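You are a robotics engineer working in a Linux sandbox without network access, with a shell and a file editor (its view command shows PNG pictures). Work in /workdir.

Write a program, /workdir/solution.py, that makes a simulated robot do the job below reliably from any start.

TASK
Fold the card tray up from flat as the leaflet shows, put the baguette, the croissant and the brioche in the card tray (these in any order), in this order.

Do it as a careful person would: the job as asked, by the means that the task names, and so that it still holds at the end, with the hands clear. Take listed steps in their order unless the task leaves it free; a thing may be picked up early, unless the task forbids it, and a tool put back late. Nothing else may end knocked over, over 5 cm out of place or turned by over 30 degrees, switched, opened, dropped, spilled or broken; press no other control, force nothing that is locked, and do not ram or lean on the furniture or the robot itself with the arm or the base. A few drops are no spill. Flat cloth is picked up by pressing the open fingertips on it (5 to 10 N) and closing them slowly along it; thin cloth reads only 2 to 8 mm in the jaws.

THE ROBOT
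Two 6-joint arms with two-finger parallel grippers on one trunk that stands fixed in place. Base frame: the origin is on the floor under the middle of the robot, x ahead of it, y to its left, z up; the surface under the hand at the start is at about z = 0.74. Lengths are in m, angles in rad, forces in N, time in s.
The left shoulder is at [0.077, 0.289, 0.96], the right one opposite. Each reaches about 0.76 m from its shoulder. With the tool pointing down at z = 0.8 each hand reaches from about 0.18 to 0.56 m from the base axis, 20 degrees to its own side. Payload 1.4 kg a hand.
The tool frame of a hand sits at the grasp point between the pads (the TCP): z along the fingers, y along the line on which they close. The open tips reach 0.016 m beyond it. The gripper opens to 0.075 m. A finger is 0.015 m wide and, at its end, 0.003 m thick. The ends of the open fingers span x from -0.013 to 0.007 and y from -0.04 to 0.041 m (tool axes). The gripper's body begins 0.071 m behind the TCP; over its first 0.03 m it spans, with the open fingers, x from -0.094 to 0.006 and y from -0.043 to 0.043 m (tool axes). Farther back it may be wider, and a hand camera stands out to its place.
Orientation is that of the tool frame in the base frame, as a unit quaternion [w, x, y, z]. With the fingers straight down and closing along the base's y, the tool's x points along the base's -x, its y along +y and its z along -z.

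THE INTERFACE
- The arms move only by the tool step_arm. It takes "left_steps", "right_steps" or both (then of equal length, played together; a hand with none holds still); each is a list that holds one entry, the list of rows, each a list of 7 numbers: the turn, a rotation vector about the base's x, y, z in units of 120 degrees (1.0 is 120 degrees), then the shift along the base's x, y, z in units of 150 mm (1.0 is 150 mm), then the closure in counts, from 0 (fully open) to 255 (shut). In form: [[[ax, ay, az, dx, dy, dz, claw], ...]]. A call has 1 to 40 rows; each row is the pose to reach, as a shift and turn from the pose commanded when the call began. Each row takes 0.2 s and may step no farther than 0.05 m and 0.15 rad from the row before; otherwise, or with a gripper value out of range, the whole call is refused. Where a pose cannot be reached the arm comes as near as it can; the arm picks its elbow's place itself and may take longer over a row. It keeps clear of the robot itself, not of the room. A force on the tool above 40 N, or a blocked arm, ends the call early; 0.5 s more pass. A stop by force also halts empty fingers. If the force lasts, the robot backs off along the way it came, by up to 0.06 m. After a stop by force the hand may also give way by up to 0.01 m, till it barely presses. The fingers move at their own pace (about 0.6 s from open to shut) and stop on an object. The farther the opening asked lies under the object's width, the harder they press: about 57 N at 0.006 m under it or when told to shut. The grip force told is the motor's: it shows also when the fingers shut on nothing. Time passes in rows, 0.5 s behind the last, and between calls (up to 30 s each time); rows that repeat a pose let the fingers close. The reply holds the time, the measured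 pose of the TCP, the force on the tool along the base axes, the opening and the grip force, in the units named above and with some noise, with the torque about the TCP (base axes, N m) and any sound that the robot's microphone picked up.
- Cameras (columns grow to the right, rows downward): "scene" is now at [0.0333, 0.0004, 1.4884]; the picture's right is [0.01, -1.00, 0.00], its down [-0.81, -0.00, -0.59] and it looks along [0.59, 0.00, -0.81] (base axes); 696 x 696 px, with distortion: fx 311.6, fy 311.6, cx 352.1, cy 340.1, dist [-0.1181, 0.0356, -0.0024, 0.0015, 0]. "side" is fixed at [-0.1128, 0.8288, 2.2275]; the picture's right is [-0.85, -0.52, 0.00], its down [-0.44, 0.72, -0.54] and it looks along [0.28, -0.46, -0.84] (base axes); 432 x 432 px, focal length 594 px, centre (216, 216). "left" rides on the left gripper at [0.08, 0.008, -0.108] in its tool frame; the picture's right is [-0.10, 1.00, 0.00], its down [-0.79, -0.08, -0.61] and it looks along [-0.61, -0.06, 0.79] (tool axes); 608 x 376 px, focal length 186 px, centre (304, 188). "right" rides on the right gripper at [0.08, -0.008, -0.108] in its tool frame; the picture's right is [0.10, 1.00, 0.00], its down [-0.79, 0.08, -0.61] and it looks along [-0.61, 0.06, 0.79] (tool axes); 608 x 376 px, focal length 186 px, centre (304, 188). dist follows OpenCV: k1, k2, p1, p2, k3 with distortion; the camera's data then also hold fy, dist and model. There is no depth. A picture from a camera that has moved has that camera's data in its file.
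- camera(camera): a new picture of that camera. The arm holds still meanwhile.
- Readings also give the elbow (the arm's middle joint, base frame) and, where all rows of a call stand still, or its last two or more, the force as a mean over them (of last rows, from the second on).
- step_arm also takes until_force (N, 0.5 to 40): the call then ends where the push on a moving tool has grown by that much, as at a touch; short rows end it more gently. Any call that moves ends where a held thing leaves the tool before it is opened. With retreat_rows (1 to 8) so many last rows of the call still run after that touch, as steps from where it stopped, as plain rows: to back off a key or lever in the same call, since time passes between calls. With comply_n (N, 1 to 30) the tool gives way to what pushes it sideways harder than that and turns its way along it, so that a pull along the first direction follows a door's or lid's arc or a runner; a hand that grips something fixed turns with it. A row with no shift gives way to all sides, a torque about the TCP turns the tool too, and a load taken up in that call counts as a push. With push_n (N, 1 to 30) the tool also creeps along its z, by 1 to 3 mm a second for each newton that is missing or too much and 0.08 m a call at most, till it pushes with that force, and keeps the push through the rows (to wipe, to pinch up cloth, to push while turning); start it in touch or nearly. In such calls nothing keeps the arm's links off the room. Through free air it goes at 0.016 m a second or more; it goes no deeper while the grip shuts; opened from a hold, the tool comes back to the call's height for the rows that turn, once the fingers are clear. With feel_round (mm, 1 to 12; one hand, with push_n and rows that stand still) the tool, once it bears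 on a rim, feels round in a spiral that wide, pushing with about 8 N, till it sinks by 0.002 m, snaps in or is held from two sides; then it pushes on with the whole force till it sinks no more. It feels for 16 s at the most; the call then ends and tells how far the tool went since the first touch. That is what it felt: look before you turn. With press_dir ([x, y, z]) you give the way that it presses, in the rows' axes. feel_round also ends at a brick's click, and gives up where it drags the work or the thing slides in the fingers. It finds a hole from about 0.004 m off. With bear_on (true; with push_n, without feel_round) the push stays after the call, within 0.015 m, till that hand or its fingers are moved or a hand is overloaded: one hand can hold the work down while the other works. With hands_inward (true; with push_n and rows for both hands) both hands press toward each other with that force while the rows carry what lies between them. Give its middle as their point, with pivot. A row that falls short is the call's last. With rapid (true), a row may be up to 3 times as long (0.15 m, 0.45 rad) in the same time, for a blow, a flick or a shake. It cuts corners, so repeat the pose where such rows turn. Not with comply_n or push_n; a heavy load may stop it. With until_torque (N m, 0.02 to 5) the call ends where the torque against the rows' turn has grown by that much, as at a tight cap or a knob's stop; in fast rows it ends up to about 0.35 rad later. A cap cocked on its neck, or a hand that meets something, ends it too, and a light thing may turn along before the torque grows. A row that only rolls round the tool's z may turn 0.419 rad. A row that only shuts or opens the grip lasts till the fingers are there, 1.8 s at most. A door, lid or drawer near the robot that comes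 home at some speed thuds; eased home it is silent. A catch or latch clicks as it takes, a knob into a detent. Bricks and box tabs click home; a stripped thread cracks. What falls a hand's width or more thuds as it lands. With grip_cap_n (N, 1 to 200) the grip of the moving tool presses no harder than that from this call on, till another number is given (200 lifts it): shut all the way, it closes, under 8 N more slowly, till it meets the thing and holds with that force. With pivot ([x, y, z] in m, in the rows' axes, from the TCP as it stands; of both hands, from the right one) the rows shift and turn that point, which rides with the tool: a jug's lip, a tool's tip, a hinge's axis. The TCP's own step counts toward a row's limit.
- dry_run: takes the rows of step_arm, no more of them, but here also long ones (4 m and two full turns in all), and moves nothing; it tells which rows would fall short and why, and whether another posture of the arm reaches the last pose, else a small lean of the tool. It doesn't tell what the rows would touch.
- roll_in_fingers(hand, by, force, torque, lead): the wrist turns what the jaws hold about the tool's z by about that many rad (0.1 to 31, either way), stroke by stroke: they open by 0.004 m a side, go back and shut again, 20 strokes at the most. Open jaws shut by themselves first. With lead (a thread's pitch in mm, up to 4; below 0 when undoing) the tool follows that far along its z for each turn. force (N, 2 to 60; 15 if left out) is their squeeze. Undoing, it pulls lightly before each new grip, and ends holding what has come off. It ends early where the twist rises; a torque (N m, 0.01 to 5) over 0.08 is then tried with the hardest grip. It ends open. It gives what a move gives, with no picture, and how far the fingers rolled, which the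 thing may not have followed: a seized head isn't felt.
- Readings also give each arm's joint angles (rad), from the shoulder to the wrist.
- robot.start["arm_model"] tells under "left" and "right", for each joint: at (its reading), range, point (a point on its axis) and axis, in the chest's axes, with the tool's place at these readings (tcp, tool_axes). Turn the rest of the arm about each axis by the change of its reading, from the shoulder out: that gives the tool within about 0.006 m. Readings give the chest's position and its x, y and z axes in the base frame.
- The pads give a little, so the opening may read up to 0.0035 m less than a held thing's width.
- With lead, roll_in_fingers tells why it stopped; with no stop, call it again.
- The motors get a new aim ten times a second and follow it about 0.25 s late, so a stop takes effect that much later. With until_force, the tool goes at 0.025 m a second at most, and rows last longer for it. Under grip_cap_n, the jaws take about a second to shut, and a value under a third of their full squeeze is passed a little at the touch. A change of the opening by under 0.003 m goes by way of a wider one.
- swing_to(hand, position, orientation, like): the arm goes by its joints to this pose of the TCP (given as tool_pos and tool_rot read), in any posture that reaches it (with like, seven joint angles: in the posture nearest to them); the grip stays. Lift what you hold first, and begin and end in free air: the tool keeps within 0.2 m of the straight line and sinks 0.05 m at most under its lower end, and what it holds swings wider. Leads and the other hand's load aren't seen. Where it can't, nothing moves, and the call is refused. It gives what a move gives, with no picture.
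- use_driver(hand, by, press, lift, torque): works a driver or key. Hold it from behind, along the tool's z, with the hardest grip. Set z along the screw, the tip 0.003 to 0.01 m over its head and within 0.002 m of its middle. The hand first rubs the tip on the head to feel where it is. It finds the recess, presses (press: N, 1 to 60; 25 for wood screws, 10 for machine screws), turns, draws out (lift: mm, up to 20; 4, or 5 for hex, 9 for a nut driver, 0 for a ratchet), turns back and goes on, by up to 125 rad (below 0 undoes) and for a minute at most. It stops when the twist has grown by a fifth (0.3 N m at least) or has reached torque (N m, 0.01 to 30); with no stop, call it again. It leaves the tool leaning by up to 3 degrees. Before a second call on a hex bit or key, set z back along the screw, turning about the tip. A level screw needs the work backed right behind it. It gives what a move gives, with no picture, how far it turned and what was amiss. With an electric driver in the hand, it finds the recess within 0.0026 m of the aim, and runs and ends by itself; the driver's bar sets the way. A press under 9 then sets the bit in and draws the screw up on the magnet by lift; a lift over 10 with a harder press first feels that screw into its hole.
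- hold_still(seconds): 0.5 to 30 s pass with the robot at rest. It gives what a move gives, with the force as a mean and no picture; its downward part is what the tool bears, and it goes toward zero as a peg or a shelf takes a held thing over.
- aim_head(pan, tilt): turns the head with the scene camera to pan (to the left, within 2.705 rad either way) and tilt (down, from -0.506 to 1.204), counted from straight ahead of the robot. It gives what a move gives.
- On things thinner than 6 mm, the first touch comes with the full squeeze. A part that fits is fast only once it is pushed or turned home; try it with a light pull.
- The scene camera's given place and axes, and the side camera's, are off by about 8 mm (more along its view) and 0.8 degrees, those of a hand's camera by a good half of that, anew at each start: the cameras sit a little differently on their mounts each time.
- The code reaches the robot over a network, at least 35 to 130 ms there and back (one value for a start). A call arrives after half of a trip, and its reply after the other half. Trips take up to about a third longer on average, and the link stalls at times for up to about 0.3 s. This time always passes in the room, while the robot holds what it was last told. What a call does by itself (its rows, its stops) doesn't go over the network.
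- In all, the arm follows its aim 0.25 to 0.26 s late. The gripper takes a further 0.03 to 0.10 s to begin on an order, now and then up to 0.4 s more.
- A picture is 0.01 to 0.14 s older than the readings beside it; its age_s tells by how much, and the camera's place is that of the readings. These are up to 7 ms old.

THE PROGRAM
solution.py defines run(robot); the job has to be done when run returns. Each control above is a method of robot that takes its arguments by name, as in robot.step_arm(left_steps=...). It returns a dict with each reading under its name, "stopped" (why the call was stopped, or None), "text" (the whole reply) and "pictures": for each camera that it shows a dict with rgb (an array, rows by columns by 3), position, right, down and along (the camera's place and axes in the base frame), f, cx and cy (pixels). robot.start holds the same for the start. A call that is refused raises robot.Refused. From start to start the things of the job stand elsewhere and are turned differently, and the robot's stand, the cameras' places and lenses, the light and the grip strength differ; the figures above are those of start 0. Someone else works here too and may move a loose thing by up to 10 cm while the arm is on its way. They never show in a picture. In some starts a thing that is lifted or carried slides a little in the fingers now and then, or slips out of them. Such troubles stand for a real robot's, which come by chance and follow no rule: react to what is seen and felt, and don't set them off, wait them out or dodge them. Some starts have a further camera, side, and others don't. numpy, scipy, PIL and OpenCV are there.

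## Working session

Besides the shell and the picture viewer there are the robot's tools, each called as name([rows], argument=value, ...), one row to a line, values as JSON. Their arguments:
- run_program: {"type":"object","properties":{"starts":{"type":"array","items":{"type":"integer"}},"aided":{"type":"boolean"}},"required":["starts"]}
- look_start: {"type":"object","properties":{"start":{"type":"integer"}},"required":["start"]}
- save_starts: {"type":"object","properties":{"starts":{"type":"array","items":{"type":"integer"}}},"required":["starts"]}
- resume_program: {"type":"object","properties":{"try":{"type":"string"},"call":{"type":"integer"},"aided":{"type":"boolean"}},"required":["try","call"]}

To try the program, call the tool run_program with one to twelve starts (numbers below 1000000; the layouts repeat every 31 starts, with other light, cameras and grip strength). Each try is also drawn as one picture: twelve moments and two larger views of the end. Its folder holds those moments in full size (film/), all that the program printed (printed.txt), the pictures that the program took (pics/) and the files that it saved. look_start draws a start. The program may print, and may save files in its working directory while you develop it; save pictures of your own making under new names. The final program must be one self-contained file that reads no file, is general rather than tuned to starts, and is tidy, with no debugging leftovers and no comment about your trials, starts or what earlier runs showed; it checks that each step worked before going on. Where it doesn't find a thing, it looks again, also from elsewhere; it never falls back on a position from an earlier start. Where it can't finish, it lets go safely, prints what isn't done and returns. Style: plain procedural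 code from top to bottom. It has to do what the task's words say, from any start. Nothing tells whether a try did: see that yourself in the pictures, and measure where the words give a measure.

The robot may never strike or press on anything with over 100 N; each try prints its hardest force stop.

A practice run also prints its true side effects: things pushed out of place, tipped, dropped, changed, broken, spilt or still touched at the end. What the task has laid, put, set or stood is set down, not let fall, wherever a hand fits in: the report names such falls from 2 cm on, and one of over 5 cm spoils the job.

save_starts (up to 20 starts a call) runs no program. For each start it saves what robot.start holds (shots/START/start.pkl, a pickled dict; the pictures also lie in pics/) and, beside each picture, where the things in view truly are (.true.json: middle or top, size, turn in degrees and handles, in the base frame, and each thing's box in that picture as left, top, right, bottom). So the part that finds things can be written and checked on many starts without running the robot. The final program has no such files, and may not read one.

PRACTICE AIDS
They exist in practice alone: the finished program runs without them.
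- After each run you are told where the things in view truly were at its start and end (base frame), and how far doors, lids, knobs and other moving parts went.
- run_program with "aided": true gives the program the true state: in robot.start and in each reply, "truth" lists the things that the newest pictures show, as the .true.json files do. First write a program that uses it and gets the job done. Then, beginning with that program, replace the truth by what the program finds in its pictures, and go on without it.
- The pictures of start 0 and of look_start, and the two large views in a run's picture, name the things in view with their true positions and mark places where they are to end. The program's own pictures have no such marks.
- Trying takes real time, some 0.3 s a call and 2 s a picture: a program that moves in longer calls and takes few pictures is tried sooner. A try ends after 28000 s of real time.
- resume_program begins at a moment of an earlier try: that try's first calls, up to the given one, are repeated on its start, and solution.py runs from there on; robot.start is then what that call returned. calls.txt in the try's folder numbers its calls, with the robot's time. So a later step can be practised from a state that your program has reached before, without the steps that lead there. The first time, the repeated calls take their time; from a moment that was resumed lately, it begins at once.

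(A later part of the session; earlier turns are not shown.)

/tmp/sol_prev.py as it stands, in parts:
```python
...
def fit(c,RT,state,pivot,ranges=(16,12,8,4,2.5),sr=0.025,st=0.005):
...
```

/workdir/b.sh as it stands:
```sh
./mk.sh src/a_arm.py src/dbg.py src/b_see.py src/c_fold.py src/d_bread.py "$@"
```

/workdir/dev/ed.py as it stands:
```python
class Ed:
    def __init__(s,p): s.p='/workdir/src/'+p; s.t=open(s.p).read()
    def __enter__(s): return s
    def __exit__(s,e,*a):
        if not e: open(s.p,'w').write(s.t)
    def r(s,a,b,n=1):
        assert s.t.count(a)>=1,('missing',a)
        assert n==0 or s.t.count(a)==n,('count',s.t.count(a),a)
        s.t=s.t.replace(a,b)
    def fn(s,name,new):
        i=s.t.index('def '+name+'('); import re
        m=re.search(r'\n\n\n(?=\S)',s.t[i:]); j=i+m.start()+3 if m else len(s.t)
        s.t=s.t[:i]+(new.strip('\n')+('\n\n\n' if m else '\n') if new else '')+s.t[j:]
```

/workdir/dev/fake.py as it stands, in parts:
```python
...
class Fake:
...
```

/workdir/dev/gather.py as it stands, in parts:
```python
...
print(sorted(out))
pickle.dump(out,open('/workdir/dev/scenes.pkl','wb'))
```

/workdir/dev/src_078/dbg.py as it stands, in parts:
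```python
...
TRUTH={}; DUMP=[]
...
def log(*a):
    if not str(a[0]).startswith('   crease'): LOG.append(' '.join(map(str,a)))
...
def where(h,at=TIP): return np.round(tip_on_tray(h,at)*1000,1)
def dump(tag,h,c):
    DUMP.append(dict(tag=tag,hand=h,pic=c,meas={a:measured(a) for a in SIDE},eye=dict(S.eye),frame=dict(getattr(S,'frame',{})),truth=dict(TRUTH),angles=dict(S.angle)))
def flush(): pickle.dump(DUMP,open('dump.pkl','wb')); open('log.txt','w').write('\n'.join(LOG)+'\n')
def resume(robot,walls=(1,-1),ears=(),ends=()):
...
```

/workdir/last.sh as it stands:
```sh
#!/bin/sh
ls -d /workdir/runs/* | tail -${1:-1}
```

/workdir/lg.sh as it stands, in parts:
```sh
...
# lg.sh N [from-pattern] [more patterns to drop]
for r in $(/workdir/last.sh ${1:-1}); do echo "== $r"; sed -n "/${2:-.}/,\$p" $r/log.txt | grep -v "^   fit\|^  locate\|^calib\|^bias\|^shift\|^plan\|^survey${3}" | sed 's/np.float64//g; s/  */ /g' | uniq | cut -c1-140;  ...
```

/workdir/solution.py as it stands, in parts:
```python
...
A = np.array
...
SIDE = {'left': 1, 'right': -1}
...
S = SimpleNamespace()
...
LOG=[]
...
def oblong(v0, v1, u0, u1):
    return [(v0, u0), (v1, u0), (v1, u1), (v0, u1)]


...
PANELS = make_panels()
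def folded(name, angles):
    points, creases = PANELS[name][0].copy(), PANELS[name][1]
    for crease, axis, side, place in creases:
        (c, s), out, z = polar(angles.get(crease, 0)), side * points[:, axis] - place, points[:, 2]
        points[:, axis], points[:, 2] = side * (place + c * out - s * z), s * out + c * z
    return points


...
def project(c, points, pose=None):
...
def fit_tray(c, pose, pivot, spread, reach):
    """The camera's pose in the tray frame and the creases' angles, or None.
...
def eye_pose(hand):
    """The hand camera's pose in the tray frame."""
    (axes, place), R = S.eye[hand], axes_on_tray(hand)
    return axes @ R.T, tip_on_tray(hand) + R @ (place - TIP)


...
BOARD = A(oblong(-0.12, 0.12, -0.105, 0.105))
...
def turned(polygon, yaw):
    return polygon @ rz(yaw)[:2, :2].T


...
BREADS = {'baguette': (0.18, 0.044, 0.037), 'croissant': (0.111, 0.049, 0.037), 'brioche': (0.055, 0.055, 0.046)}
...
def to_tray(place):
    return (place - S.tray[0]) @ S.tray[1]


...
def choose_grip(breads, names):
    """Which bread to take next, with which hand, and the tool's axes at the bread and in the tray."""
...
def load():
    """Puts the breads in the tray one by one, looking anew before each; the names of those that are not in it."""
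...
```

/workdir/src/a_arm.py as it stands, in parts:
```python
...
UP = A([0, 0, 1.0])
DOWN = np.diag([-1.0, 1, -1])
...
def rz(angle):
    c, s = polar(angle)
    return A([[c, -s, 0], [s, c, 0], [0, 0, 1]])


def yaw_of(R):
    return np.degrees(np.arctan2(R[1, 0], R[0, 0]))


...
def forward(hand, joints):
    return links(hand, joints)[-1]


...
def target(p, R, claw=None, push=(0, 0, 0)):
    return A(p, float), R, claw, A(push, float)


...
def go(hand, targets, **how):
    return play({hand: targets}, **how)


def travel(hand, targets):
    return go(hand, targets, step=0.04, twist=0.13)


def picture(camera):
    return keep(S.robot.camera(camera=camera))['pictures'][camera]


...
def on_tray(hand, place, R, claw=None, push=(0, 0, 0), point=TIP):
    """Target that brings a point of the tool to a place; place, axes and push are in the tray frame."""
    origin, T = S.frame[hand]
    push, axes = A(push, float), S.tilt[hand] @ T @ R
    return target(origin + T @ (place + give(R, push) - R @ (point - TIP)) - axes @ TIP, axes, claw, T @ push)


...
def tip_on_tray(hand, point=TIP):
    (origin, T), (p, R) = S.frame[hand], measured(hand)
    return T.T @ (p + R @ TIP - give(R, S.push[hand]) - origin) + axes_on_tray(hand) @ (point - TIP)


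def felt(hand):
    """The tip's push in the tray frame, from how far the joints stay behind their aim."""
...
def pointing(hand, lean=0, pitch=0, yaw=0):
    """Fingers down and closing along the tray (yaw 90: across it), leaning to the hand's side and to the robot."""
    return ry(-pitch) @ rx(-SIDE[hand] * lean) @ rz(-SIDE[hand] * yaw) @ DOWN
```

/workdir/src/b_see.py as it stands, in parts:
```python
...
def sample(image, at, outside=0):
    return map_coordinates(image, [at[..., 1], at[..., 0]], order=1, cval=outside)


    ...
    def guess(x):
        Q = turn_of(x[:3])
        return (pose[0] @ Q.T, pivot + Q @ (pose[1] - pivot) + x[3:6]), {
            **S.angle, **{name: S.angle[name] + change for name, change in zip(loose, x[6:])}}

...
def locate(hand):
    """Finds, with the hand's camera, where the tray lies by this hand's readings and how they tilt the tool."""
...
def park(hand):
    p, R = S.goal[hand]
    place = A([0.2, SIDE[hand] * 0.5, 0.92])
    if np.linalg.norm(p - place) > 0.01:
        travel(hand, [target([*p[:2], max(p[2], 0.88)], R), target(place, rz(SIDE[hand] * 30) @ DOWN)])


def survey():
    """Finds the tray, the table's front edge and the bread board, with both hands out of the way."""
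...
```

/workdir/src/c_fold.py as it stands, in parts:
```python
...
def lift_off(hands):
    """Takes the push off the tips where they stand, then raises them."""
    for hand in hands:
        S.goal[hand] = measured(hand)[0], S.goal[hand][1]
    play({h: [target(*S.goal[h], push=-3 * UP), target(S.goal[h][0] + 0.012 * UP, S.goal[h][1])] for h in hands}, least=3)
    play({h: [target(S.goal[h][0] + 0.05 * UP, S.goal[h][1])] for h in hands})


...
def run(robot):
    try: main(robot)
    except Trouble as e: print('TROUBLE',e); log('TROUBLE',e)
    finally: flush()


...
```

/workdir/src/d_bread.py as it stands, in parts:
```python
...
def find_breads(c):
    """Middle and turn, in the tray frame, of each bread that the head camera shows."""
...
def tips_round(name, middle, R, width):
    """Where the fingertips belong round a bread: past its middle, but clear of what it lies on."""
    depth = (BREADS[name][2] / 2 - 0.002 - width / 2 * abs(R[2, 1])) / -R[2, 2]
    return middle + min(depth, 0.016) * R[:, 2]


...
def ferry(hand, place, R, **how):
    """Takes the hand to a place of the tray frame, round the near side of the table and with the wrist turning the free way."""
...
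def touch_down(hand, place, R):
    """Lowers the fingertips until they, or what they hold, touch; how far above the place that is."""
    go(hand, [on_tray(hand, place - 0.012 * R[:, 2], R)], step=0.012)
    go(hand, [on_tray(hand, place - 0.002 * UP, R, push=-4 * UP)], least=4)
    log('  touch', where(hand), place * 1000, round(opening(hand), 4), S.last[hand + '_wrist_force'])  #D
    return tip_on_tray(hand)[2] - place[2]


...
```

```bash
cd /workdir; cat > dev/bv4.py <<'E'
import sys,pickle,json,time,numpy as np,cv2
sys.path.insert(0,'/workdir')
import solution
from solution import *
L=pickle.load(open('dev/layouts.pkl','rb'))
EDGE={**{k:0.2 for k in (11,20,22,25)},**{k:0.3 for k in (4,7,8,15,16,19,28)},**{k:0.36 for k in (5,24,27,29)},23:0.34}
for s,T in L.items():
    S.edge=EDGE.get(s,0.25); S.loading=True; S.tilt={h:np.eye(3) for h in SIDE}
    S.board=(A(T['baguette']['centre'][:2])+T['croissant']['centre'][:2])/2,T['baguette']['yaw']
    x=max(0.37,S.edge+0.1); board=np.float32(S.board[0]+turned(BOARD,S.board[1]))
    for y in np.arange(0.02,0.5,0.005):
        tr=np.float32(A(oblong(-.09,.09,-.112,.112))+[x,y])
        if min(-cv2.pointPolygonTest(one,c.tolist(),True) for one,o in((board,tr),(tr,board)) for c in o)>0.04: break
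    S.tray=A([x,y,0.741]),np.eye(3); S.frame={h:S.tray for h in SIDE}; LOG.clear()
    B={n:(to_tray(A([*T[n]['centre'][:2],0.752+BREADS[n][2]/2])),T[n]['yaw']+90) for n in BREADS}
    out=[]
    for n in B:
        LOG.clear(); g=choose_grip(B,[n]); out.append(' '.join(LOG[0].split()[2:9]) if g else 'NONE')
    print(s,round(x,2),round(y,2),' | '.join(out))
E
python3 dev/bv4.py
```

```text
0 0.37 0.05 right 80 -12 0 90 0 0.16 | right 80 -12 0 90 0 0.16 | right 0 0 0 90 0 0.0
1 0.37 0.02 right 31 0 0 90 0 0.0 | right 31 -24 0 90 0 0.64 | right 0 0 0 90 0 0.0
2 0.37 0.08 right -31 -12 -7 90 0 0.38 | right -31 -12 7 90 0 0.38 | right 0 0 0 90 0 0.0
3 0.37 0.06 right 90 -12 0 90 0 0.16 | right 270 -12 14 90 10 1.53 | right 40 0 0 90 0 0.0
4 0.4 0.14 left 35 0 -14 -90 0 1.12 | right 35 -36 0 90 0 1.44 | right 0 -12 0 90 0 0.16
5 0.46 0.02 right 105 -12 -14 90 0 1.03 | NONE | NONE
6 0.37 0.09 right 103 -12 -7 90 0 0.38 | right 283 -24 14 90 0 1.51 | right 0 0 0 90 0 0.0
7 0.4 0.06 right 437 -12 -7 90 0 0.38 | right 437 -12 0 90 0 0.16 | right 0 0 0 90 0 0.0
8 0.4 0.02 right 76 -12 0 90 0 0.16 | right 76 -24 -20 90 0 2.42 | right 80 0 0 90 0 0.0
9 0.37 0.07 right -68 -12 0 90 0 0.16 | right -68 -12 7 90 0 0.38 | right 0 0 0 90 0 0.0
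10 0.37 0.06 right 54 -12 0 90 0 0.16 | right 54 -12 7 90 0 0.38 | right 0 0 0 90 0 0.0
11 0.37 0.07 right 298 -12 0 90 0 0.16 | right 118 -12 7 90 0 0.38 | right 0 0 0 90 0 0.0
12 0.37 0.07 right 111 -12 0 90 0 0.16 | right 291 -12 7 90 0 0.38 | right 0 0 0 90 0 0.0
13 0.37 0.04 right 93 -12 0 90 0 0.16 | right 93 -12 0 90 0 0.16 | right 0 0 0 90 0 0.0
14 0.37 0.06 right -17 -12 0 90 0 0.16 | right -17 -12 0 90 0 0.16 | right 0 0 0 90 0 0.0
15 0.4 0.02 right 427 -12 -20 90 0 1.94 | right 427 0 0 90 0 0.0 | right 100 0 0 90 0 0.0
16 0.4 0.11 right -17 -24 -7 90 0 0.86 | right -17 -24 0 90 0 0.64 | right 0 0 0 90 0 0.0
17 0.37 0.02 right 107 12 -14 90 0 1.03 | right -73 0 0 90 0 0.0 | right 80 0 0 90 0 0.0
18 0.37 0.02 right 105 0 -20 90 0 1.78 | right -75 0 0 90 0 0.0 | right 100 0 0 90 0 0.0
19 0.4 0.02 right 400 -12 0 90 0 0.16 | right 400 0 0 90 0 0.0 | right 0 0 0 90 0 0.0
20 0.37 0.02 right 443 0 -7 90 0 0.22 | right 263 0 0 90 0 0.0 | right 0 0 0 90 0 0.0
21 0.37 0.02 right 93 0 0 90 0 0.0 | right 273 0 7 90 0 0.22 | right 0 0 0 90 0 0.0
22 0.37 0.02 right 412 0 -7 90 0 0.22 | right 412 0 0 90 0 0.0 | right 0 0 0 90 0 0.0
23 0.44 0.22 left 368 -36 -20 90 0 3.47 | left 368 -12 0 -90 0 0.41 | right 0 -24 0 90 10 1.14
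24 0.46 0.02 right 71 -12 0 90 10 0.66 | right 71 -24 -14 90 0 1.51 | right 60 0 0 90 0 0.0
25 0.37 0.04 right 301 -12 0 90 0 0.16 | right 301 -12 0 90 0 0.16 | right 0 0 0 90 0 0.0
26 0.37 0.02 right 1 0 0 90 0 0.0 | right 1 0 0 90 0 0.0 | right 0 0 0 90 0 0.0
27 0.46 0.31 left -22 -24 0 -90 0 0.89 | left -22 -36 0 90 0 1.69 | left 60 0 -7 -90 0 0.47
28 0.4 0.02 right 97 -12 0 90 0 0.16 | right 97 -12 -14 90 0 1.03 | right 40 0 0 90 0 0.0
29 0.46 0.14 NONE | right -43 -24 -7 90 10 1.36 | right 40 -12 -7 90 0 0.38
30 0.37 0.02 right -44 -12 0 90 0 0.16 | right -44 0 0 90 0 0.0 | right 0 0 0 90 0 0.0
```

```bash
cd /workdir; cat > src/m_b.py <<'E'

def board_test(way, N):
    B=find_breads(survey()); hand='right'
    mid=to_tray(np.r_[S.board[0],0.752]); yaw=S.board[1]-yaw_of(S.tray[1])
    k=-np.sign((B['brioche'][0]-mid)@rz(yaw)[:,1])
    place=mid+k*0.055*rz(yaw)[:,1]; place[2]=0.011
    R=rz((yaw+90+90)%180-90)@DOWN
    ferry(hand,place+0.1*UP,R,step=0.04,twist=0.13)
    go(hand,[on_tray(hand,place+0.05*UP,R,0)])
    touch_down(hand,place,R)
    tip=tip_on_tray(hand); way=A(way); pull=way/np.linalg.norm(way)*N*0.6
    go(hand,[on_tray(hand,tip,R,push=-N*UP)])
    for t in (0.25,0.5,0.75,1):
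        go(hand,[on_tray(hand,tip+t*way,R,push=pull-N*UP)],step=0.006,ramp=1.5)
        log('drag',where(hand),felt(hand),TRUTH['wooden bread board']['centre'],TRUTH['wooden bread board']['yaw'])
    lift_off([hand])

def main(robot):
    resume(robot,ears=(1,-1),ends=(1,-1))
    S.angle.update({k:90 for k in S.angle}); S.loading=True
    travel('right', [on_tray('right', z * UP, pointing('right', 15, 10), 0) for z in (0.13, 0.09)]); locate('right')
    board_test([-0.05,0.03,0],12)
    log('missing', load())
E
./b.sh src/m_b.py
```

```text
(no output)
```

resume_program(try="078_start20", call=373, aided=true)

```text
start 20: the program ran to its end; ended at 630 s after 12 calls; force stops 0; side effects: none; picture: runs/079_start20/film.png
truly, at the start (base frame, m): card tray middle [0.389, 0.123, 0.741], turned -83.0 degrees; baguette middle [0.581, -0.311, 0.77], turned 173.0 degrees; card tray inside top [0.393, 0.123, 0.742], turned -83.0 degrees; croissant middle [0.407, -0.291, 0.771], turned 173.0 degrees; brioche middle [0.499, -0.271, 0.78], turned 173.0 degrees; card tray front wall middle [0.279, 0.109, 0.741], turned to 0.0 degrees (shut 90.0, open 0.0); card tray right front ear middle [0.3, -0.038, 0.741], turned to 0.0 degrees (shut 90.0, open 0.0); wooden bread board middle [0.494, -0.301, 0.746], turned 173.0 degrees; card tray right outer wall middle [0.406, -0.009, 0.741], turned to 0.0 degrees (shut 90.0, open 0.0); card tray right wall top middle [0.409, -0.033, 0.741], turned to 0.0 degrees (shut 90.0, open 0.0); card tray right inner wall middle [0.412, -0.057, 0.741], turned to 0.0 degrees (shut 90.0, open 0.0); card tray left front ear middle [0.262, 0.256, 0.741], turned to 0.0 degrees (shut 90.0, open 0.0); card tray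 left outer wall middle [0.372, 0.255, 0.741], turned to 0.0 degrees (shut 90.0, open 0.0); card tray left wall top middle [0.369, 0.279, 0.741], turned to 0.0 degrees (shut 90.0, open 0.0); card tray back wall middle [0.499, 0.137, 0.741], turned to 0.0 degrees (shut 90.0, open 0.0); card tray right back ear middle [0.516, -0.01, 0.741], turned to 0.0 degrees (shut 90.0, open 0.0)
truly, at the end (base frame, m): card tray middle [0.394, 0.112, 0.741], turned -92.0 degrees; baguette middle [0.581, -0.311, 0.77], turned 173.0 degrees; card tray inside top [0.398, 0.112, 0.742], turned -92.0 degrees; croissant middle [0.407, -0.291, 0.771], turned 173.0 degrees; brioche middle [0.499, -0.271, 0.78], turned 173.0 degrees; card tray front wall middle [0.304, 0.114, 0.763], turned to 86.1 degrees (shut 90.0, open 0.0); card tray left wall top middle [0.397, 0.221, 0.785], turned to 88.4 degrees (shut 90.0, open 0.0); card tray left inner wall middle [0.397, 0.218, 0.764], turned to 90.7 degrees (shut 90.0, open 0.0); card tray left outer wall middle [0.397, 0.223, 0.763], turned to 89.3 degrees (shut 90.0, open 0.0); card tray left front ear middle [0.347, 0.222, 0.764], turned to 89.6 degrees (shut 90.0, open 0.0); card tray back wall middle [0.484, 0.109, 0.763], turned to 86.2 degrees (shut 90.0, open 0.0); card tray right wall top middle [0.391, 0.003, 0.785], turned to 89.7 degrees (shut 90.0, open 0.0); card tray right inner wall middle [0.391, 0.006, 0.763], turned to 89.3 degrees (shut 90.0, open 0.0); card tray right front ear middle [0.341, 0.005, 0.764], turned to 89.6 degrees (shut 90.0, open 0.0); card tray right outer wall middle [0.391, 0.001, 0.763], turned to 89.3 degrees (shut 90.0, open 0.0); card tray left back ear middle [0.447, 0.219, 0.764], turned to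 89.6 degrees (shut 90.0, open 0.0)
truly, parts that move: card tray front wall turns from 90 (shut) to 0 (open) degrees: 0 at the start, 0 to 86.2 on the way, 86.1 at the end; card tray right front ear turns from 90 (shut) to 0 (open) degrees: 0 at the start, 0 to 96 on the way, 89.6 at the end; card tray right outer wall turns from 90 (shut) to 0 (open) degrees: 0 at the start, 0 to 90.9 on the way, 89.3 at the end; card tray right wall top turns from 90 (shut) to 0 (open) degrees: 0 at the start, 0 to 133.7 on the way, 89.7 at the end; card tray right inner wall turns from 90 (shut) to 0 (open) degrees: 0 at the start, -6.2 to 107.1 on the way, 89.3 at the end; card tray left front ear turns from 90 (shut) to 0 (open) degrees: 0 at the start, 0 to 90 on the way, 89.6 at the end; card tray left outer wall turns from 90 (shut) to 0 (open) degrees: 0 at the start, 0 to 90.6 on the way, 89.3 at the end; card tray left wall top turns from 90 (shut) to 0 (open) degrees: 0 at the start, 0 to 133.3 on the way, 88.4 at the end
TROUBLE the tray is not where it was
```

```bash
cd /workdir; cat $(./last.sh 1)/log.txt | sed 's/np.float64//g; s/  */ /g' | cut -c1-170; cat $(./last.sh 1)/printed.txt
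```

```text
 fit 466 525 0.0 [-0.2 -0. 0. ] [ 37. 19.4 -20.3] [ 1. 9. 1. 5. -2. 5.]
walls 94 86
survey [0.3801 0.1161 0.741 ] -1.0 edge 0.196 board (array([ 0.48 , -0.285]), -6)
 #5 tray [0.394, 0.112, 0.741] -92.0 tilt 0 F=86 LFe=90 LBe=90 Lo=89 Lt=88 Li=91
calib left [ 0.0003 0.0005 -0.0038]
 fit 215 248 0.205 [ 7.6 1.5 -1.5] [-14.1 11.6 -32.1] [ 3. -4. 0. -2. 4. 7.]
TROUBLE the tray is not where it was
TROUBLE the tray is not where it was
```

```bash
cd /workdir; cat > dev/refit.py <<'E'
import sys,pickle,numpy as np,cv2
sys.path.insert(0,'/workdir')
import solution
from solution import *
def overlay(c,view,bent,seen=None,k=2):
    im=cv2.resize(c['rgb'][...,::-1],None,fx=k,fy=k,interpolation=cv2.INTER_CUBIC)
    for n in PANELS: cv2.polylines(im,[np.int32((project(c,folded(n,bent),view)+.5)*k*16)],True,(0,255,0),1,cv2.LINE_AA,4)
    if seen is not None:
        for p in seen: cv2.circle(im,tuple(np.int32((p+.5)*k)),1,(0,0,255),-1)
    return im
def load_hand(d):
    S.eye=d['eye']; S.frame=d['frame']; S.angle=d['angles']; S.tilt=d.get('tilt') or {h:np.eye(3) for h in SIDE}; S.push={h:np.zeros(3) for h in SIDE}; S.last={}; S.loading=d.get('loading',False)
    for h,(p,R) in d['meas'].items():
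        x,y,z,w=Rotation.from_matrix(R).as_quat(); S.last[h+'_tool_pos']=p; S.last[h+'_tool_rot']=[w,x,y,z]
if __name__=='__main__':
    D=pickle.load(open(sys.argv[1]+'/dump.pkl','rb')); d=[d for d in D if d['tag']=='locate'][int(sys.argv[2])]
    load_hand(d); h=d['hand']; c=d['pic']; S.white={}
    first=eye_pose(h)
    fit_tray(c,first,tip_on_tray(h),[0.04]*3+[0.01]*3 if len(sys.argv)>3 else [0.005]*6,40); print(LOG)
    cv2.imwrite('v/fit.png',np.vstack([overlay(c,first,S.angle,k=1.5),overlay(c,*S.dbg[0],S.dbg[1],k=1.5)]))
E
sed -i "s/angles=dict(S.angle)))/angles=dict(S.angle),tilt=dict(S.tilt),loading=S.loading))/" src/dbg.py
python3 dev/refit.py runs/079_start20 0 1
```

```text
['   fit 215 248 0.205 [ 7.6  1.5 -1.5] [-14.1  11.6 -32.1] [ 3. -4.  0. -2.  4.  7.]']
```

View /workdir/v/fit.png

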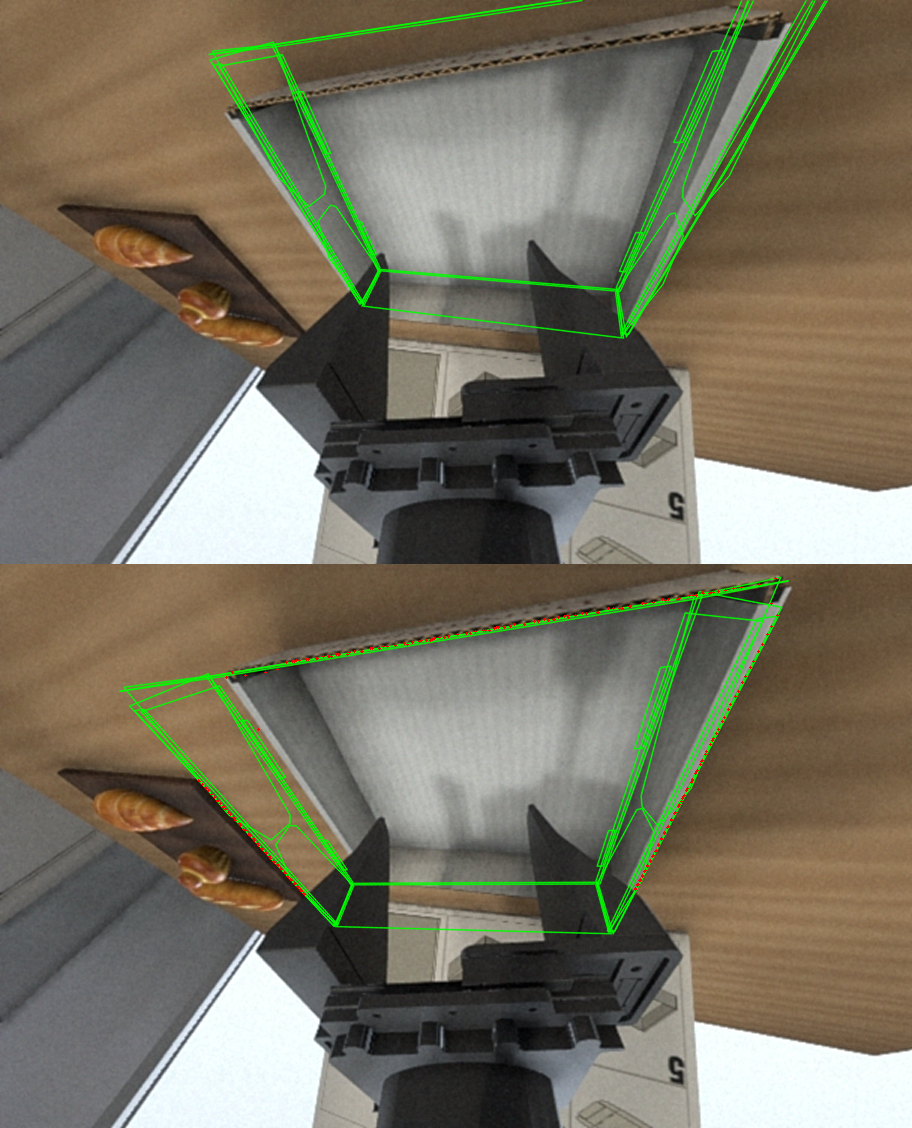

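```bash
cd /workdir; cat > dev/regress.py <<'E'
import sys,pickle,glob,time,numpy as np,cv2
sys.path.insert(0,'/workdir'); sys.path.insert(0,'/workdir/dev')
from refit import *
out={}
for r in sorted(glob.glob('runs/07[1489]*')):
    D=pickle.load(open(r+'/dump.pkl','rb'))
    for i,d in enumerate([d for d in D if d['tag']=='locate']):
        load_hand(d); h=d['hand']; c=d['pic']; S.white={}; LOG.clear()
        f=fit_tray(c,eye_pose(h),tip_on_tray(h),[0.04]*3+[0.01]*3,40)
        out[r,i]=(f is not None,S.dbg[0][0][1],LOG[-1])
pickle.dump(out,open(sys.argv[1],'wb'))
if len(sys.argv)>2:
    old=pickle.load(open(sys.argv[2],'rb'))
    d=[np.linalg.norm(out[k][1]-old[k][1])*1000 for k in out]; print(len(d),np.percentile(d,[50,90,97]))
    for k in out:
        if out[k][0]!=old[k][0] or np.linalg.norm(out[k][1]-old[k][1])>0.002 or not out[k][0]: print(k,old[k][0],out[k][0],old[k][2][:60],'|',out[k][2][:60])
E
time python3 dev/regress.py dev/r0.pkl
python3 - <<'E'
import sys; sys.path.insert(0,'/workdir/dev')
from ed import Ed
with Ed('b_see.py') as e:
  e.r('''    drop = np.nan_to_num(profile[:, :-4] - profile[:, 4:]) * (sample(wood, line + normal[:, None])[:, 4:] > 0.4)
''','''    parts = (sample(wood, line + normal[:, None])[:, 4:] > 0.4) & (sample(wood, line - 1.5 * normal[:, None])[:, :-4] < 0.9)
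    drop = np.nan_to_num(profile[:, :-4] - profile[:, 4:]) * parts
''')
E
./b.sh src/m_b.py;  python3 dev/regress.py dev/r1.pkl dev/r0.pkl
```

```text
110 [0.0058 0.2605 2.8535]
('runs/071_start20', 11) True True    fit 209 265 0.004 [-0.1  0.8 -4.7] [-26.4   0.2 -17. ] [2 |    fit 216 249 0.005 [-4.1  0.5 -5.2] [-28.5   2.6   1. ] [1
('runs/074_start11', 11) True True    fit 268 375 0.007 [-1.8  1.9  1.7] [-0.7 -2.6  1.6] [ 0.  |    fit 257 351 0.007 [-1.9  2.7  1.7] [ 0.5 -2.3  1.4] [ 2. 
('runs/074_start11', 20) True True    fit 176 199 0.02 [-2.5 -0.3  1.8] [-0.5 -4.7 -0.2] [ 1.   |    fit 180 199 0.022 [-2.5 -1.6  1.8] [-1.7 -4.9 -2.3] [ 2. 
('runs/078_start20', 3) True True    fit 283 326 0.002 [ 0.9  0.8 -4.3] [-13.5  -4.2   1.3] [  |    fit 264 299 0.002 [ 0.6  0.8 -4.4] [-13.7  -3.6   2.5] [ 
('runs/079_start20', 0) False True    fit 215 248 0.205 [ 7.6  1.5 -1.5] [-14.1  11.6 -32.1] [  |    fit 307 348 0.007 [-0.1 -0.7 -2.8] [-20.2   3.5  -3.2] [1
real	0m40.143s
user	0m39.952s
sys	0m0.258s
```

resume_program(try="078_start20", call=373, aided=true)

```text
start 20: the program ran to its end; ended at 634 s after 13 calls; force stops 0; side effects: none; picture: runs/080_start20/film.png
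truly, at the start (base frame, m): card tray middle [0.389, 0.123, 0.741], turned -83.0 degrees; baguette middle [0.581, -0.311, 0.77], turned 173.0 degrees; card tray inside top [0.393, 0.123, 0.742], turned -83.0 degrees; croissant middle [0.407, -0.291, 0.771], turned 173.0 degrees; brioche middle [0.499, -0.271, 0.78], turned 173.0 degrees; card tray front wall middle [0.279, 0.109, 0.741], turned to 0.0 degrees (shut 90.0, open 0.0); card tray right front ear middle [0.3, -0.038, 0.741], turned to 0.0 degrees (shut 90.0, open 0.0); wooden bread board middle [0.494, -0.301, 0.746], turned 173.0 degrees; card tray right outer wall middle [0.406, -0.009, 0.741], turned to 0.0 degrees (shut 90.0, open 0.0); card tray right wall top middle [0.409, -0.033, 0.741], turned to 0.0 degrees (shut 90.0, open 0.0); card tray right inner wall middle [0.412, -0.057, 0.741], turned to 0.0 degrees (shut 90.0, open 0.0); card tray left front ear middle [0.262, 0.256, 0.741], turned to 0.0 degrees (shut 90.0, open 0.0); card tray left outer wall middle [0.372, 0.255, 0.741], turned to 0.0 degrees (shut 90.0, open 0.0); card tray left wall top middle [0.369, 0.279, 0.741], turned to 0.0 degrees (shut 90.0, open 0.0); card tray back wall middle [0.499, 0.137, 0.741], turned to 0.0 degrees (shut 90.0, open 0.0); card tray right back ear middle [0.516, -0.01, 0.741], turned to 0.0 degrees (shut 90.0, open 0.0)
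truly, at the end (base frame, m): card tray middle [0.394, 0.112, 0.741], turned -92.0 degrees; baguette middle [0.581, -0.311, 0.77], turned 173.0 degrees; card tray inside top [0.398, 0.112, 0.742], turned -92.0 degrees; croissant middle [0.407, -0.291, 0.771], turned 173.0 degrees; brioche middle [0.499, -0.271, 0.78], turned 173.0 degrees; card tray left wall top middle [0.397, 0.221, 0.785], turned to 88.4 degrees (shut 90.0, open 0.0); card tray left inner wall middle [0.397, 0.218, 0.764], turned to 90.7 degrees (shut 90.0, open 0.0); card tray left outer wall middle [0.397, 0.223, 0.763], turned to 89.3 degrees (shut 90.0, open 0.0); card tray front wall middle [0.304, 0.114, 0.763], turned to 86.1 degrees (shut 90.0, open 0.0); card tray left front ear middle [0.347, 0.222, 0.764], turned to 89.6 degrees (shut 90.0, open 0.0); card tray right wall top middle [0.391, 0.003, 0.785], turned to 89.7 degrees (shut 90.0, open 0.0); card tray back wall middle [0.484, 0.109, 0.763], turned to 86.2 degrees (shut 90.0, open 0.0); card tray right inner wall middle [0.391, 0.006, 0.763], turned to 89.3 degrees (shut 90.0, open 0.0); card tray right outer wall middle [0.391, 0.001, 0.763], turned to 89.3 degrees (shut 90.0, open 0.0); card tray right front ear middle [0.341, 0.005, 0.764], turned to 89.6 degrees (shut 90.0, open 0.0); card tray right back ear middle [0.441, 0.002, 0.764], turned to 89.6 degrees (shut 90.0, open 0.0)
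truly, parts that move: card tray front wall turns from 90 (shut) to 0 (open) degrees: 0 at the start, 0 to 86.1 on the way, 86.1 at the end; card tray right front ear turns from 90 (shut) to 0 (open) degrees: 0 at the start, 0 to 89.6 on the way, 89.6 at the end; card tray right outer wall turns from 90 (shut) to 0 (open) degrees: 0 at the start, 0 to 89.3 on the way, 89.3 at the end; card tray right wall top turns from 90 (shut) to 0 (open) degrees: 0 at the start, 0 to 89.7 on the way, 89.7 at the end; card tray right inner wall turns from 90 (shut) to 0 (open) degrees: 0 at the start, 0 to 89.3 on the way, 89.3 at the end; card tray left front ear turns from 90 (shut) to 0 (open) degrees: 0 at the start, 0 to 89.6 on the way, 89.6 at the end; card tray left outer wall turns from 90 (shut) to 0 (open) degrees: 0 at the start, 0 to 89.3 on the way, 89.3 at the end; card tray left wall top turns from 90 (shut) to 0 (open) degrees: 0 at the start, 0 to 88.4 on the way, 88.4 at the end
TROUBLE a pose is out of reach
```

```bash
cd /workdir; cat $(./last.sh 1)/log.txt | sed 's/np.float64//g; s/  */ /g' | cut -c1-170; cat $(./last.sh 1)/printed.txt
```

```text
 fit 467 527 0.0 [-0.2 -0. 0.1] [ 37. 19.5 -20.5] [ 2. 8. 1. 5. -2. 5.]
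walls 93 87
survey [0.3802 0.1161 0.741 ] -1.1 edge 0.196 board (array([ 0.4775, -0.285 ]), -6)
 #5 tray [0.394, 0.112, 0.741] -92.0 tilt 0 F=86 LFe=90 Lo=89 Lt=88 Li=91
calib left [ 0.0007 0.0008 -0.0037]
 fit 300 359 0.007 [-0.2 -0.7 -2.9] [-19.8 3.6 -3. ] [14. -6. -6. -0. 4. 8.]
 locate left [0.3999 0.1121 0.744 ] [0.2 0.7 2.9]
bias [ 0.0198 -0.004 0. ] 0.21601427991600003
 #12 resumed tray [0.394, 0.112, 0.741] -92.0 tilt 0 F=86 B=86 RFe=90 RBe=90 LFe=90 Ro=89 Rt=90 Ri=89 Lo=89 Lt=88 Li=91
 NOTE right hand out of reach, approached as far as the arm can: row 17 (row 17: the arm would meet the other arm; short by 0.036 m and 0.035 rad)
TROUBLE a pose is out of reach
TROUBLE a pose is out of reach
```

```bash
cd /workdir; sed -i "s/S.loading=True$/S.loading=True; park('left')/" src/m_b.py; ./b.sh src/m_b.py; grep -n "park('left')" solution.py
```

```text
1477:    S.angle.update({k:90 for k in S.angle}); S.loading=True; park('left')
```

resume_program(try="078_start20", call=373, aided=true)

```text
start 20: the program crashed; ended at 646 s after 22 calls; force stops 0; side effects: none; picture: runs/081_start20/film.png
truly, at the start (base frame, m): card tray middle [0.389, 0.123, 0.741], turned -83.0 degrees; baguette middle [0.581, -0.311, 0.77], turned 173.0 degrees; card tray inside top [0.393, 0.123, 0.742], turned -83.0 degrees; croissant middle [0.407, -0.291, 0.771], turned 173.0 degrees; brioche middle [0.499, -0.271, 0.78], turned 173.0 degrees; card tray front wall middle [0.279, 0.109, 0.741], turned to 0.0 degrees (shut 90.0, open 0.0); card tray right front ear middle [0.3, -0.038, 0.741], turned to 0.0 degrees (shut 90.0, open 0.0); wooden bread board middle [0.494, -0.301, 0.746], turned 173.0 degrees; card tray right outer wall middle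 [0.406, -0.009, 0.741], turned to 0.0 degrees (shut 90.0, open 0.0); card tray right wall top middle [0.409, -0.033, 0.741], turned to 0.0 degrees (shut 90.0, open 0.0); card tray right inner wall middle [0.412, -0.057, 0.741], turned to 0.0 degrees (shut 90.0, open 0.0); card tray left front ear middle [0.262, 0.256, 0.741], turned to 0.0 degrees (shut 90.0, open 0.0); card tray left outer wall middle [0.372, 0.255, 0.741], turned to 0.0 degrees (shut 90.0, open 0.0); card tray left wall top middle [0.369, 0.279, 0.741], turned to 0.0 degrees (shut 90.0, open 0.0); card tray back wall middle [0.499, 0.137, 0.741], turned to 0.0 degrees (shut 90.0, open 0.0); card tray right back ear middle [0.516, -0.01, 0.741], turned to 0.0 degrees (shut 90.0, open 0.0)
truly, at the end (base frame, m): card tray middle [0.394, 0.112, 0.741], turned -92.0 degrees; baguette middle [0.581, -0.311, 0.77], turned 173.0 degrees; card tray inside top [0.398, 0.112, 0.742], turned -92.0 degrees; croissant middle [0.407, -0.291, 0.771], turned 173.0 degrees; brioche middle [0.499, -0.271, 0.78], turned 173.0 degrees; card tray left front ear middle [0.347, 0.222, 0.764], turned to 89.6 degrees (shut 90.0, open 0.0); card tray left wall top middle [0.397, 0.221, 0.785], turned to 88.4 degrees (shut 90.0, open 0.0); card tray left outer wall middle [0.397, 0.223, 0.763], turned to 89.3 degrees (shut 90.0, open 0.0); card tray left inner wall middle [0.397, 0.218, 0.764], turned to 90.7 degrees (shut 90.0, open 0.0); wooden bread board middle [0.494, -0.301, 0.746], turned 173.0 degrees; card tray front wall middle [0.304, 0.114, 0.763], turned to 86.1 degrees (shut 90.0, open 0.0)
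truly, parts that move: card tray front wall turns from 90 (shut) to 0 (open) degrees: 0 at the start, 0 to 86.1 on the way, 86.1 at the end; card tray right front ear turns from 90 (shut) to 0 (open) degrees: 0 at the start, 0 to 89.6 on the way, 89.6 at the end; card tray right outer wall turns from 90 (shut) to 0 (open) degrees: 0 at the start, 0 to 89.3 on the way, 89.3 at the end; card tray right wall top turns from 90 (shut) to 0 (open) degrees: 0 at the start, 0 to 89.7 on the way, 89.7 at the end; card tray right inner wall turns from 90 (shut) to 0 (open) degrees: 0 at the start, 0 to 89.3 on the way, 89.3 at the end; card tray left front ear turns from 90 (shut) to 0 (open) degrees: 0 at the start, 0 to 89.6 on the way, 89.6 at the end; card tray left outer wall turns from 90 (shut) to 0 (open) degrees: 0 at the start, 0 to 89.3 on the way, 89.3 at the end; card tray left wall top turns from 90 (shut) to 0 (open) degrees: 0 at the start, 0 to 88.4 on the way, 88.4 at the end
Traceback (most recent call last):
  File "solution.py", line 1200, in run
    try: main(robot)
         ~~~~^^^^^^^
  File "solution.py", line 1479, in main
    board_test([-0.05,0.03,0],12)
    ~~~~~~~~~~^^^^^^^^^^^^^^^^^^^
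  File "solution.py", line 1465, in board_test
    ferry(hand,place+0.1*UP,R,step=0.04,twist=0.13)
    ~~~~~^^^^^^^^^^^^^^^^^^^^^^^^^^^^^^^^^^^^^^^^^^
  File "solution.py", line 1364, in ferry
    return go(hand, [target(middle, forward(hand, joints)[1])] * far + [end], **how)
                    ~~~~~~~~~~~~~~~~~~~~~~~~~~~~~~~~~~~~~~~~~~~^~~~~
TypeError: can't multiply sequence by non-int of type 'numpy.bool'
```

```bash
cd /workdir; cat $(./last.sh 1)/log.txt | sed 's/np.float64//g; s/  */ /g' | cut -c1-170; cat $(./last.sh 1)/printed.txt
```

```text
 fit 467 527 0.0 [-0.2 -0. 0.1] [ 37. 19.5 -20.5] [ 2. 8. 1. 5. -2. 5.]
walls 93 87
survey [0.3802 0.1161 0.741 ] -1.1 edge 0.196 board (array([ 0.4775, -0.285 ]), -6)
 #5 tray [0.394, 0.112, 0.741] -92.0 tilt 0 F=86 LFe=90 Lo=89 Lt=88 Li=91
calib left [ 0.0005 0.0007 -0.004 ]
 fit 296 338 0.007 [-0.3 -0.7 -2.9] [-19.8 3.6 -3.3] [14. -6. -6. -0. 5. 8.]
 locate left [0.3999 0.1121 0.7443] [0.3 0.7 2.9]
bias [ 0.0197 -0.004 0. ] 0.21592936115992223
 #12 resumed tray [0.394, 0.112, 0.741] -92.0 tilt 0 F=86 B=86 RFe=90 RBe=90 LFe=90 Ro=89 Rt=90 Ri=89 Lo=89 Lt=88 Li=91
calib right [ 0.004 -0.001 -0.0097]
 fit 232 250 0.002 [ 2.2 0.7 -4.6] [ 7. -0.6 -6.2] []
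 locate right [0.3929 0.1128 0.7472] [-2.2 -0.6 4.6]
 fit 423 494 0.0 [-0.2 -0. 0.1] [ 37. 6. -19.9] []
walls 90 90
survey [0.4029 0.1122 0.741 ] -1.1 edge 0.216 board (array([ 0.4975, -0.29 ]), -6)
 #22 tray [0.394, 0.112, 0.741] -92.0 tilt 0 F=86 B=86 RFe=90 RBe=90 LFe=90 Ro=89 Rt=90 Ri=89 Lo=89 Lt=88 Li=91
 bread baguette 0.56 [ 0.5775 -0.2925] 85 [0.581, -0.311, 0.77] 173.0
 bread croissant 0.47 [ 0.415 -0.28 ] -88 [0.407, -0.291, 0.771] 173.0
 bread brioche 0.69 [ 0.505 -0.2575] -84 [0.499, -0.271, 0.78] 173.0
Traceback (most recent call last):
  File "solution.py", line 1200, in run
    try: main(robot)
         ~~~~^^^^^^^
  File "solution.py", line 1479, in main
    board_test([-0.05,0.03,0],12)
    ~~~~~~~~~~^^^^^^^^^^^^^^^^^^^
  File "solution.py", line 1465, in board_test
    ferry(hand,place+0.1*UP,R,step=0.04,twist=0.13)
    ~~~~~^^^^^^^^^^^^^^^^^^^^^^^^^^^^^^^^^^^^^^^^^^
  File "solution.py", line 1364, in ferry
    return go(hand, [target(middle, forward(hand, joints)[1])] * far + [end], **how)
                    ~~~~~~~~~~~~~~~~~~~~~~~~~~~~~~~~~~~~~~~~~~~^~~~~
TypeError: can't multiply sequence by non-int of type 'numpy.bool'
```

```bash
cd /workdir; cat dev/fake.py
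```

```text
# dry run of the motion code against a perfect arm: catches slips of the pen and planning failures
import sys,pickle; exec(open('/workdir/solution.py').read())
class Fake:
    Refused=Exception
    def __init__(s,k): s.start=pickle.load(open(f'/workdir/shots/{k}/start.pkl','rb')); s.n=0; s.t=0
    def reply(s):
        r=dict(stopped=None,text=''); s.n+=1
        for h in SIDE:
            p,R=S.goal[h]; x,y,z,w=Rotation.from_matrix(R).as_quat(); r.update({h+'_tool_pos':p,h+'_tool_rot':[w,x,y,z],h+'_opening':0.075*(1-S.claw[h]/255),h+"_wrist_force":[0,0,0],h+"_gripper_force":0})
        return r
    def step_arm(s,**k): s.t+=0.5+0.2*len([v for n,v in k.items() if 'steps' in n][0][0]); return s.reply()
    def swing_to(s,**k): return s.reply()
    def dry_run(s,**k): return dict(text="")
    def hold_still(s,**k): return s.reply()
    def aim_head(s,**k): return s.reply()
    def camera(s,camera): return dict(pictures={camera:dict(s.start['pictures'][camera])})
def locate(h,u=()): pass
def roll_flap(*a): return True
def raise_wall(*a): return True
def pinch_end(*a): S.clicks=2; return True
def tip_up_wall(*a): pass
def calibrate(h): S.eye[h]=0
def flush(): pass
def dump(*a): pass
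_s=survey
def survey():
    if not hasattr(S,'frame'): _s()
    else: S.tray=S.frame['left']; S.frame['right']=S.tray
    for h in SIDE: park(h)
if __name__=='__main__':
    def log(*a):
        if a[0] in('plan','shift'): L.append(a)
    for k in list(map(int,sys.argv[1:])) or range(31):
        L=[]; S.__dict__.clear(); f=Fake(k); print(k,end=' '); run(f); print('edge %.2f'%S.edge,np.round(S.tray[0][:2],2),[float(a[1]) for a in L if a[0]=='plan'],f.n,round(f.t))
```

```bash
cd /workdir; python3 - <<'E'
import sys; sys.path.insert(0,'/workdir/dev')
from ed import Ed
with Ed('d_bread.py') as e:
  e.r("far = np.linalg.norm(start[0] - end[0]) > 0.12\n    return go(hand, [target(middle, forward(hand, joints)[1])] * far + [end], **how)","far = np.linalg.norm(start[0] - end[0]) > 0.12\n    return go(hand, [target(middle, forward(hand, joints)[1]), end] if far else [end], **how)")
  e.r("(guess[:2], 0.035)","(guess[:2], 0.045)")
E
./b.sh src/m_b.py
cat > dev/fakeb.py <<'E'
import sys,pickle; exec(open('/workdir/dev/fake.py').read().split("if __name__")[0])
L=pickle.load(open('/workdir/dev/layouts.pkl','rb'))
k=int(sys.argv[1]); T=L[k]; TRUTH.update(T)
sc=pickle.load(open('/workdir/dev/scenes.pkl','rb'))[20]['pic']
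def survey():
    S.tray=A([0.39,0.11,0.741]),np.eye(3); S.frame={h:S.tray for h in SIDE}; S.edge=0.2
    S.board=(A(T['baguette']['centre'][:2])+T['croissant']['centre'][:2])/2,T['baguette']['yaw']
    for h in SIDE: park(h)
    return {**sc,'white':A([150,150,150.])}
def locate(h): S.white[h]=A([150,150,150.]); S.eye[h]=(np.eye(3),A([0.08,0,-0.108])); return picture(h)
def first_look(): pass
def note(r): pass
_f=find_breads; done={}
def find_breads(c): return {**_f(c),**done}
_sb=see_bread
def see_bread(hand,c,name,middle,yaw):
    try: _sb(hand,c,name,middle,yaw)
    except Trouble: pass
    return middle,yaw
_p=put
def put(hand,name,berth,R): _p(hand,name,berth,R); done[name]=(berth,90)
def opening(h): return 0.045 if S.claw[h]==255 else S.last[h+'_opening']
cv2.imwrite=lambda *a:0
f=Fake(k); run(f); print('\n'.join(l[:120] for l in LOG)); print(f.n,f.t)
E
python3 dev/fakeb.py 20 | tail -30
```

```text
Traceback (most recent call last):
  File "/workdir/dev/fakeb.py", line 24, in <module>
    f=Fake(k); run(f); print('\n'.join(l[:120] for l in LOG)); print(f.n,f.t)
               ~~~^^^
  File "<string>", line 1200, in run
  File "<string>", line 1476, in main
  File "<string>", line 394, in resume
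  File "<string>", line 1196, in begin
  File "/workdir/dev/fakeb.py", line 22, in opening
    def opening(h): return 0.045 if S.claw[h]==255 else S.last[h+'_opening']
                                    ~~~~~~^^^
KeyError: 'left'
```

```bash
cd /workdir; sed -i 's/S.claw\[h\]==255/S.claw.get(h)==255/' dev/fakeb.py; python3 dev/fakeb.py 20 | tail -30
```

```text
  bread brioche 0.7 [ 0.4975 -0.26  ] -90 [0.499, -0.271, 0.78] 173.0
grip baguette right 82 -24 -7 90 0 0.86 [0.043  0.     0.0195]
  see baguette 0.12 [-2.1156  9.7991] -12 [ 0.57   -0.2825] [0.581, -0.311, 0.77] 173.0
  touch [ 184.5 -397.1   15.2] [ 184.5198 -397.0956   17.175 ] 0.075 [0, 0, 0]
  gripped [ 184.9 -396.4   13.4] 0.045 0
  see baguette 0.09 [ 9.5 -2.5] -12 [0.4425 0.1075] [0.581, -0.311, 0.77] 173.0
  touch [44.9  6.3  3.4] [44.8885  6.2558  5.4493] 0.045 [0, 0, 0]
  bread baguette 0.54 [ 0.5725 -0.2925] 82 [0.581, -0.311, 0.77] 173.0
  bread croissant 0.51 [ 0.4025 -0.275 ] -90 [0.407, -0.291, 0.771] 173.0
  bread brioche 0.7 [ 0.4975 -0.26  ] -90 [0.499, -0.271, 0.78] 173.0
grip croissant right -90 -24 0 90 0 0.64 [-0.036   0.035   0.0195]
  see croissant 0.16 [ 0.2648 44.8114] -22 [ 0.4025 -0.23  ] [0.407, -0.291, 0.771] 173.0
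  touch [  12.2 -391.3   12.9] [  12.2352 -391.3192   14.8833] 0.075 [0, 0, 0]
  gripped [  12.2 -391.3   12.9] 0.045 0
  see croissant 0.14 [-11.5 -32.5] 16 [0.3425 0.1125] [0.407, -0.291, 0.771] 173.0
  touch [-36.   41.5   2.9] [-36.      41.5078   4.8833] 0.045 [0, 0, 0]
  bread baguette 0.54 [ 0.5725 -0.2925] 82 [0.581, -0.311, 0.77] 173.0
  bread croissant 0.51 [ 0.4025 -0.275 ] -90 [0.407, -0.291, 0.771] 173.0
  bread brioche 0.7 [ 0.4975 -0.26  ] -90 [0.499, -0.271, 0.78] 173.0
grip brioche right 0 0 0 90 0 0.0 [-0.036 -0.063  0.024]
  see brioche 0.2 [-41.6837 -11.7801] 0 [ 0.4525 -0.27  ] [0.499, -0.271, 0.78] 173.0
  touch [ 104.2 -368.2   16. ] [ 104.1837 -368.2199   18.    ] 0.075 [0, 0, 0]
  gripped [ 104.2 -368.2   16. ] 0.045 0
  see brioche 0.2 [  3.5 -44.5] 0 [0.3575 0.0025] [0.499, -0.271, 0.78] 173.0
  touch [-36. -63.   6.] [-36. -63.   8.] 0.045 [0, 0, 0]
  bread baguette 0.54 [ 0.5725 -0.2925] 82 [0.581, -0.311, 0.77] 173.0
  bread croissant 0.51 [ 0.4025 -0.275 ] -90 [0.407, -0.291, 0.771] 173.0
  bread brioche 0.7 [ 0.4975 -0.26  ] -90 [0.499, -0.271, 0.78] 173.0
missing []
66 127.6
```

```bash
cd /workdir; python3 - <<'E'
import sys; sys.path.insert(0,'/workdir/dev')
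from ed import Ed
with Ed('d_bread.py') as e:
  e.r("def tips_round(name, middle, R, width):","def tips_round(name, middle, R, width, deepest=0.016):")
  e.r("min(depth, 0.016)","min(depth, deepest)")
  e.r("tips_round(name, middle, R, 0.075), R)","tips_round(name, middle, R, 0.075, 0.03), R)")
  e.r("middle + max(above, -0.006) * UP","middle + np.clip(above + 0.002, -0.006, 0.006) * UP")
E
./b.sh src/m_b.py; python3 dev/fakeb.py 20 | tail -2
```

```text
missing []
66 127.39999999999999
```

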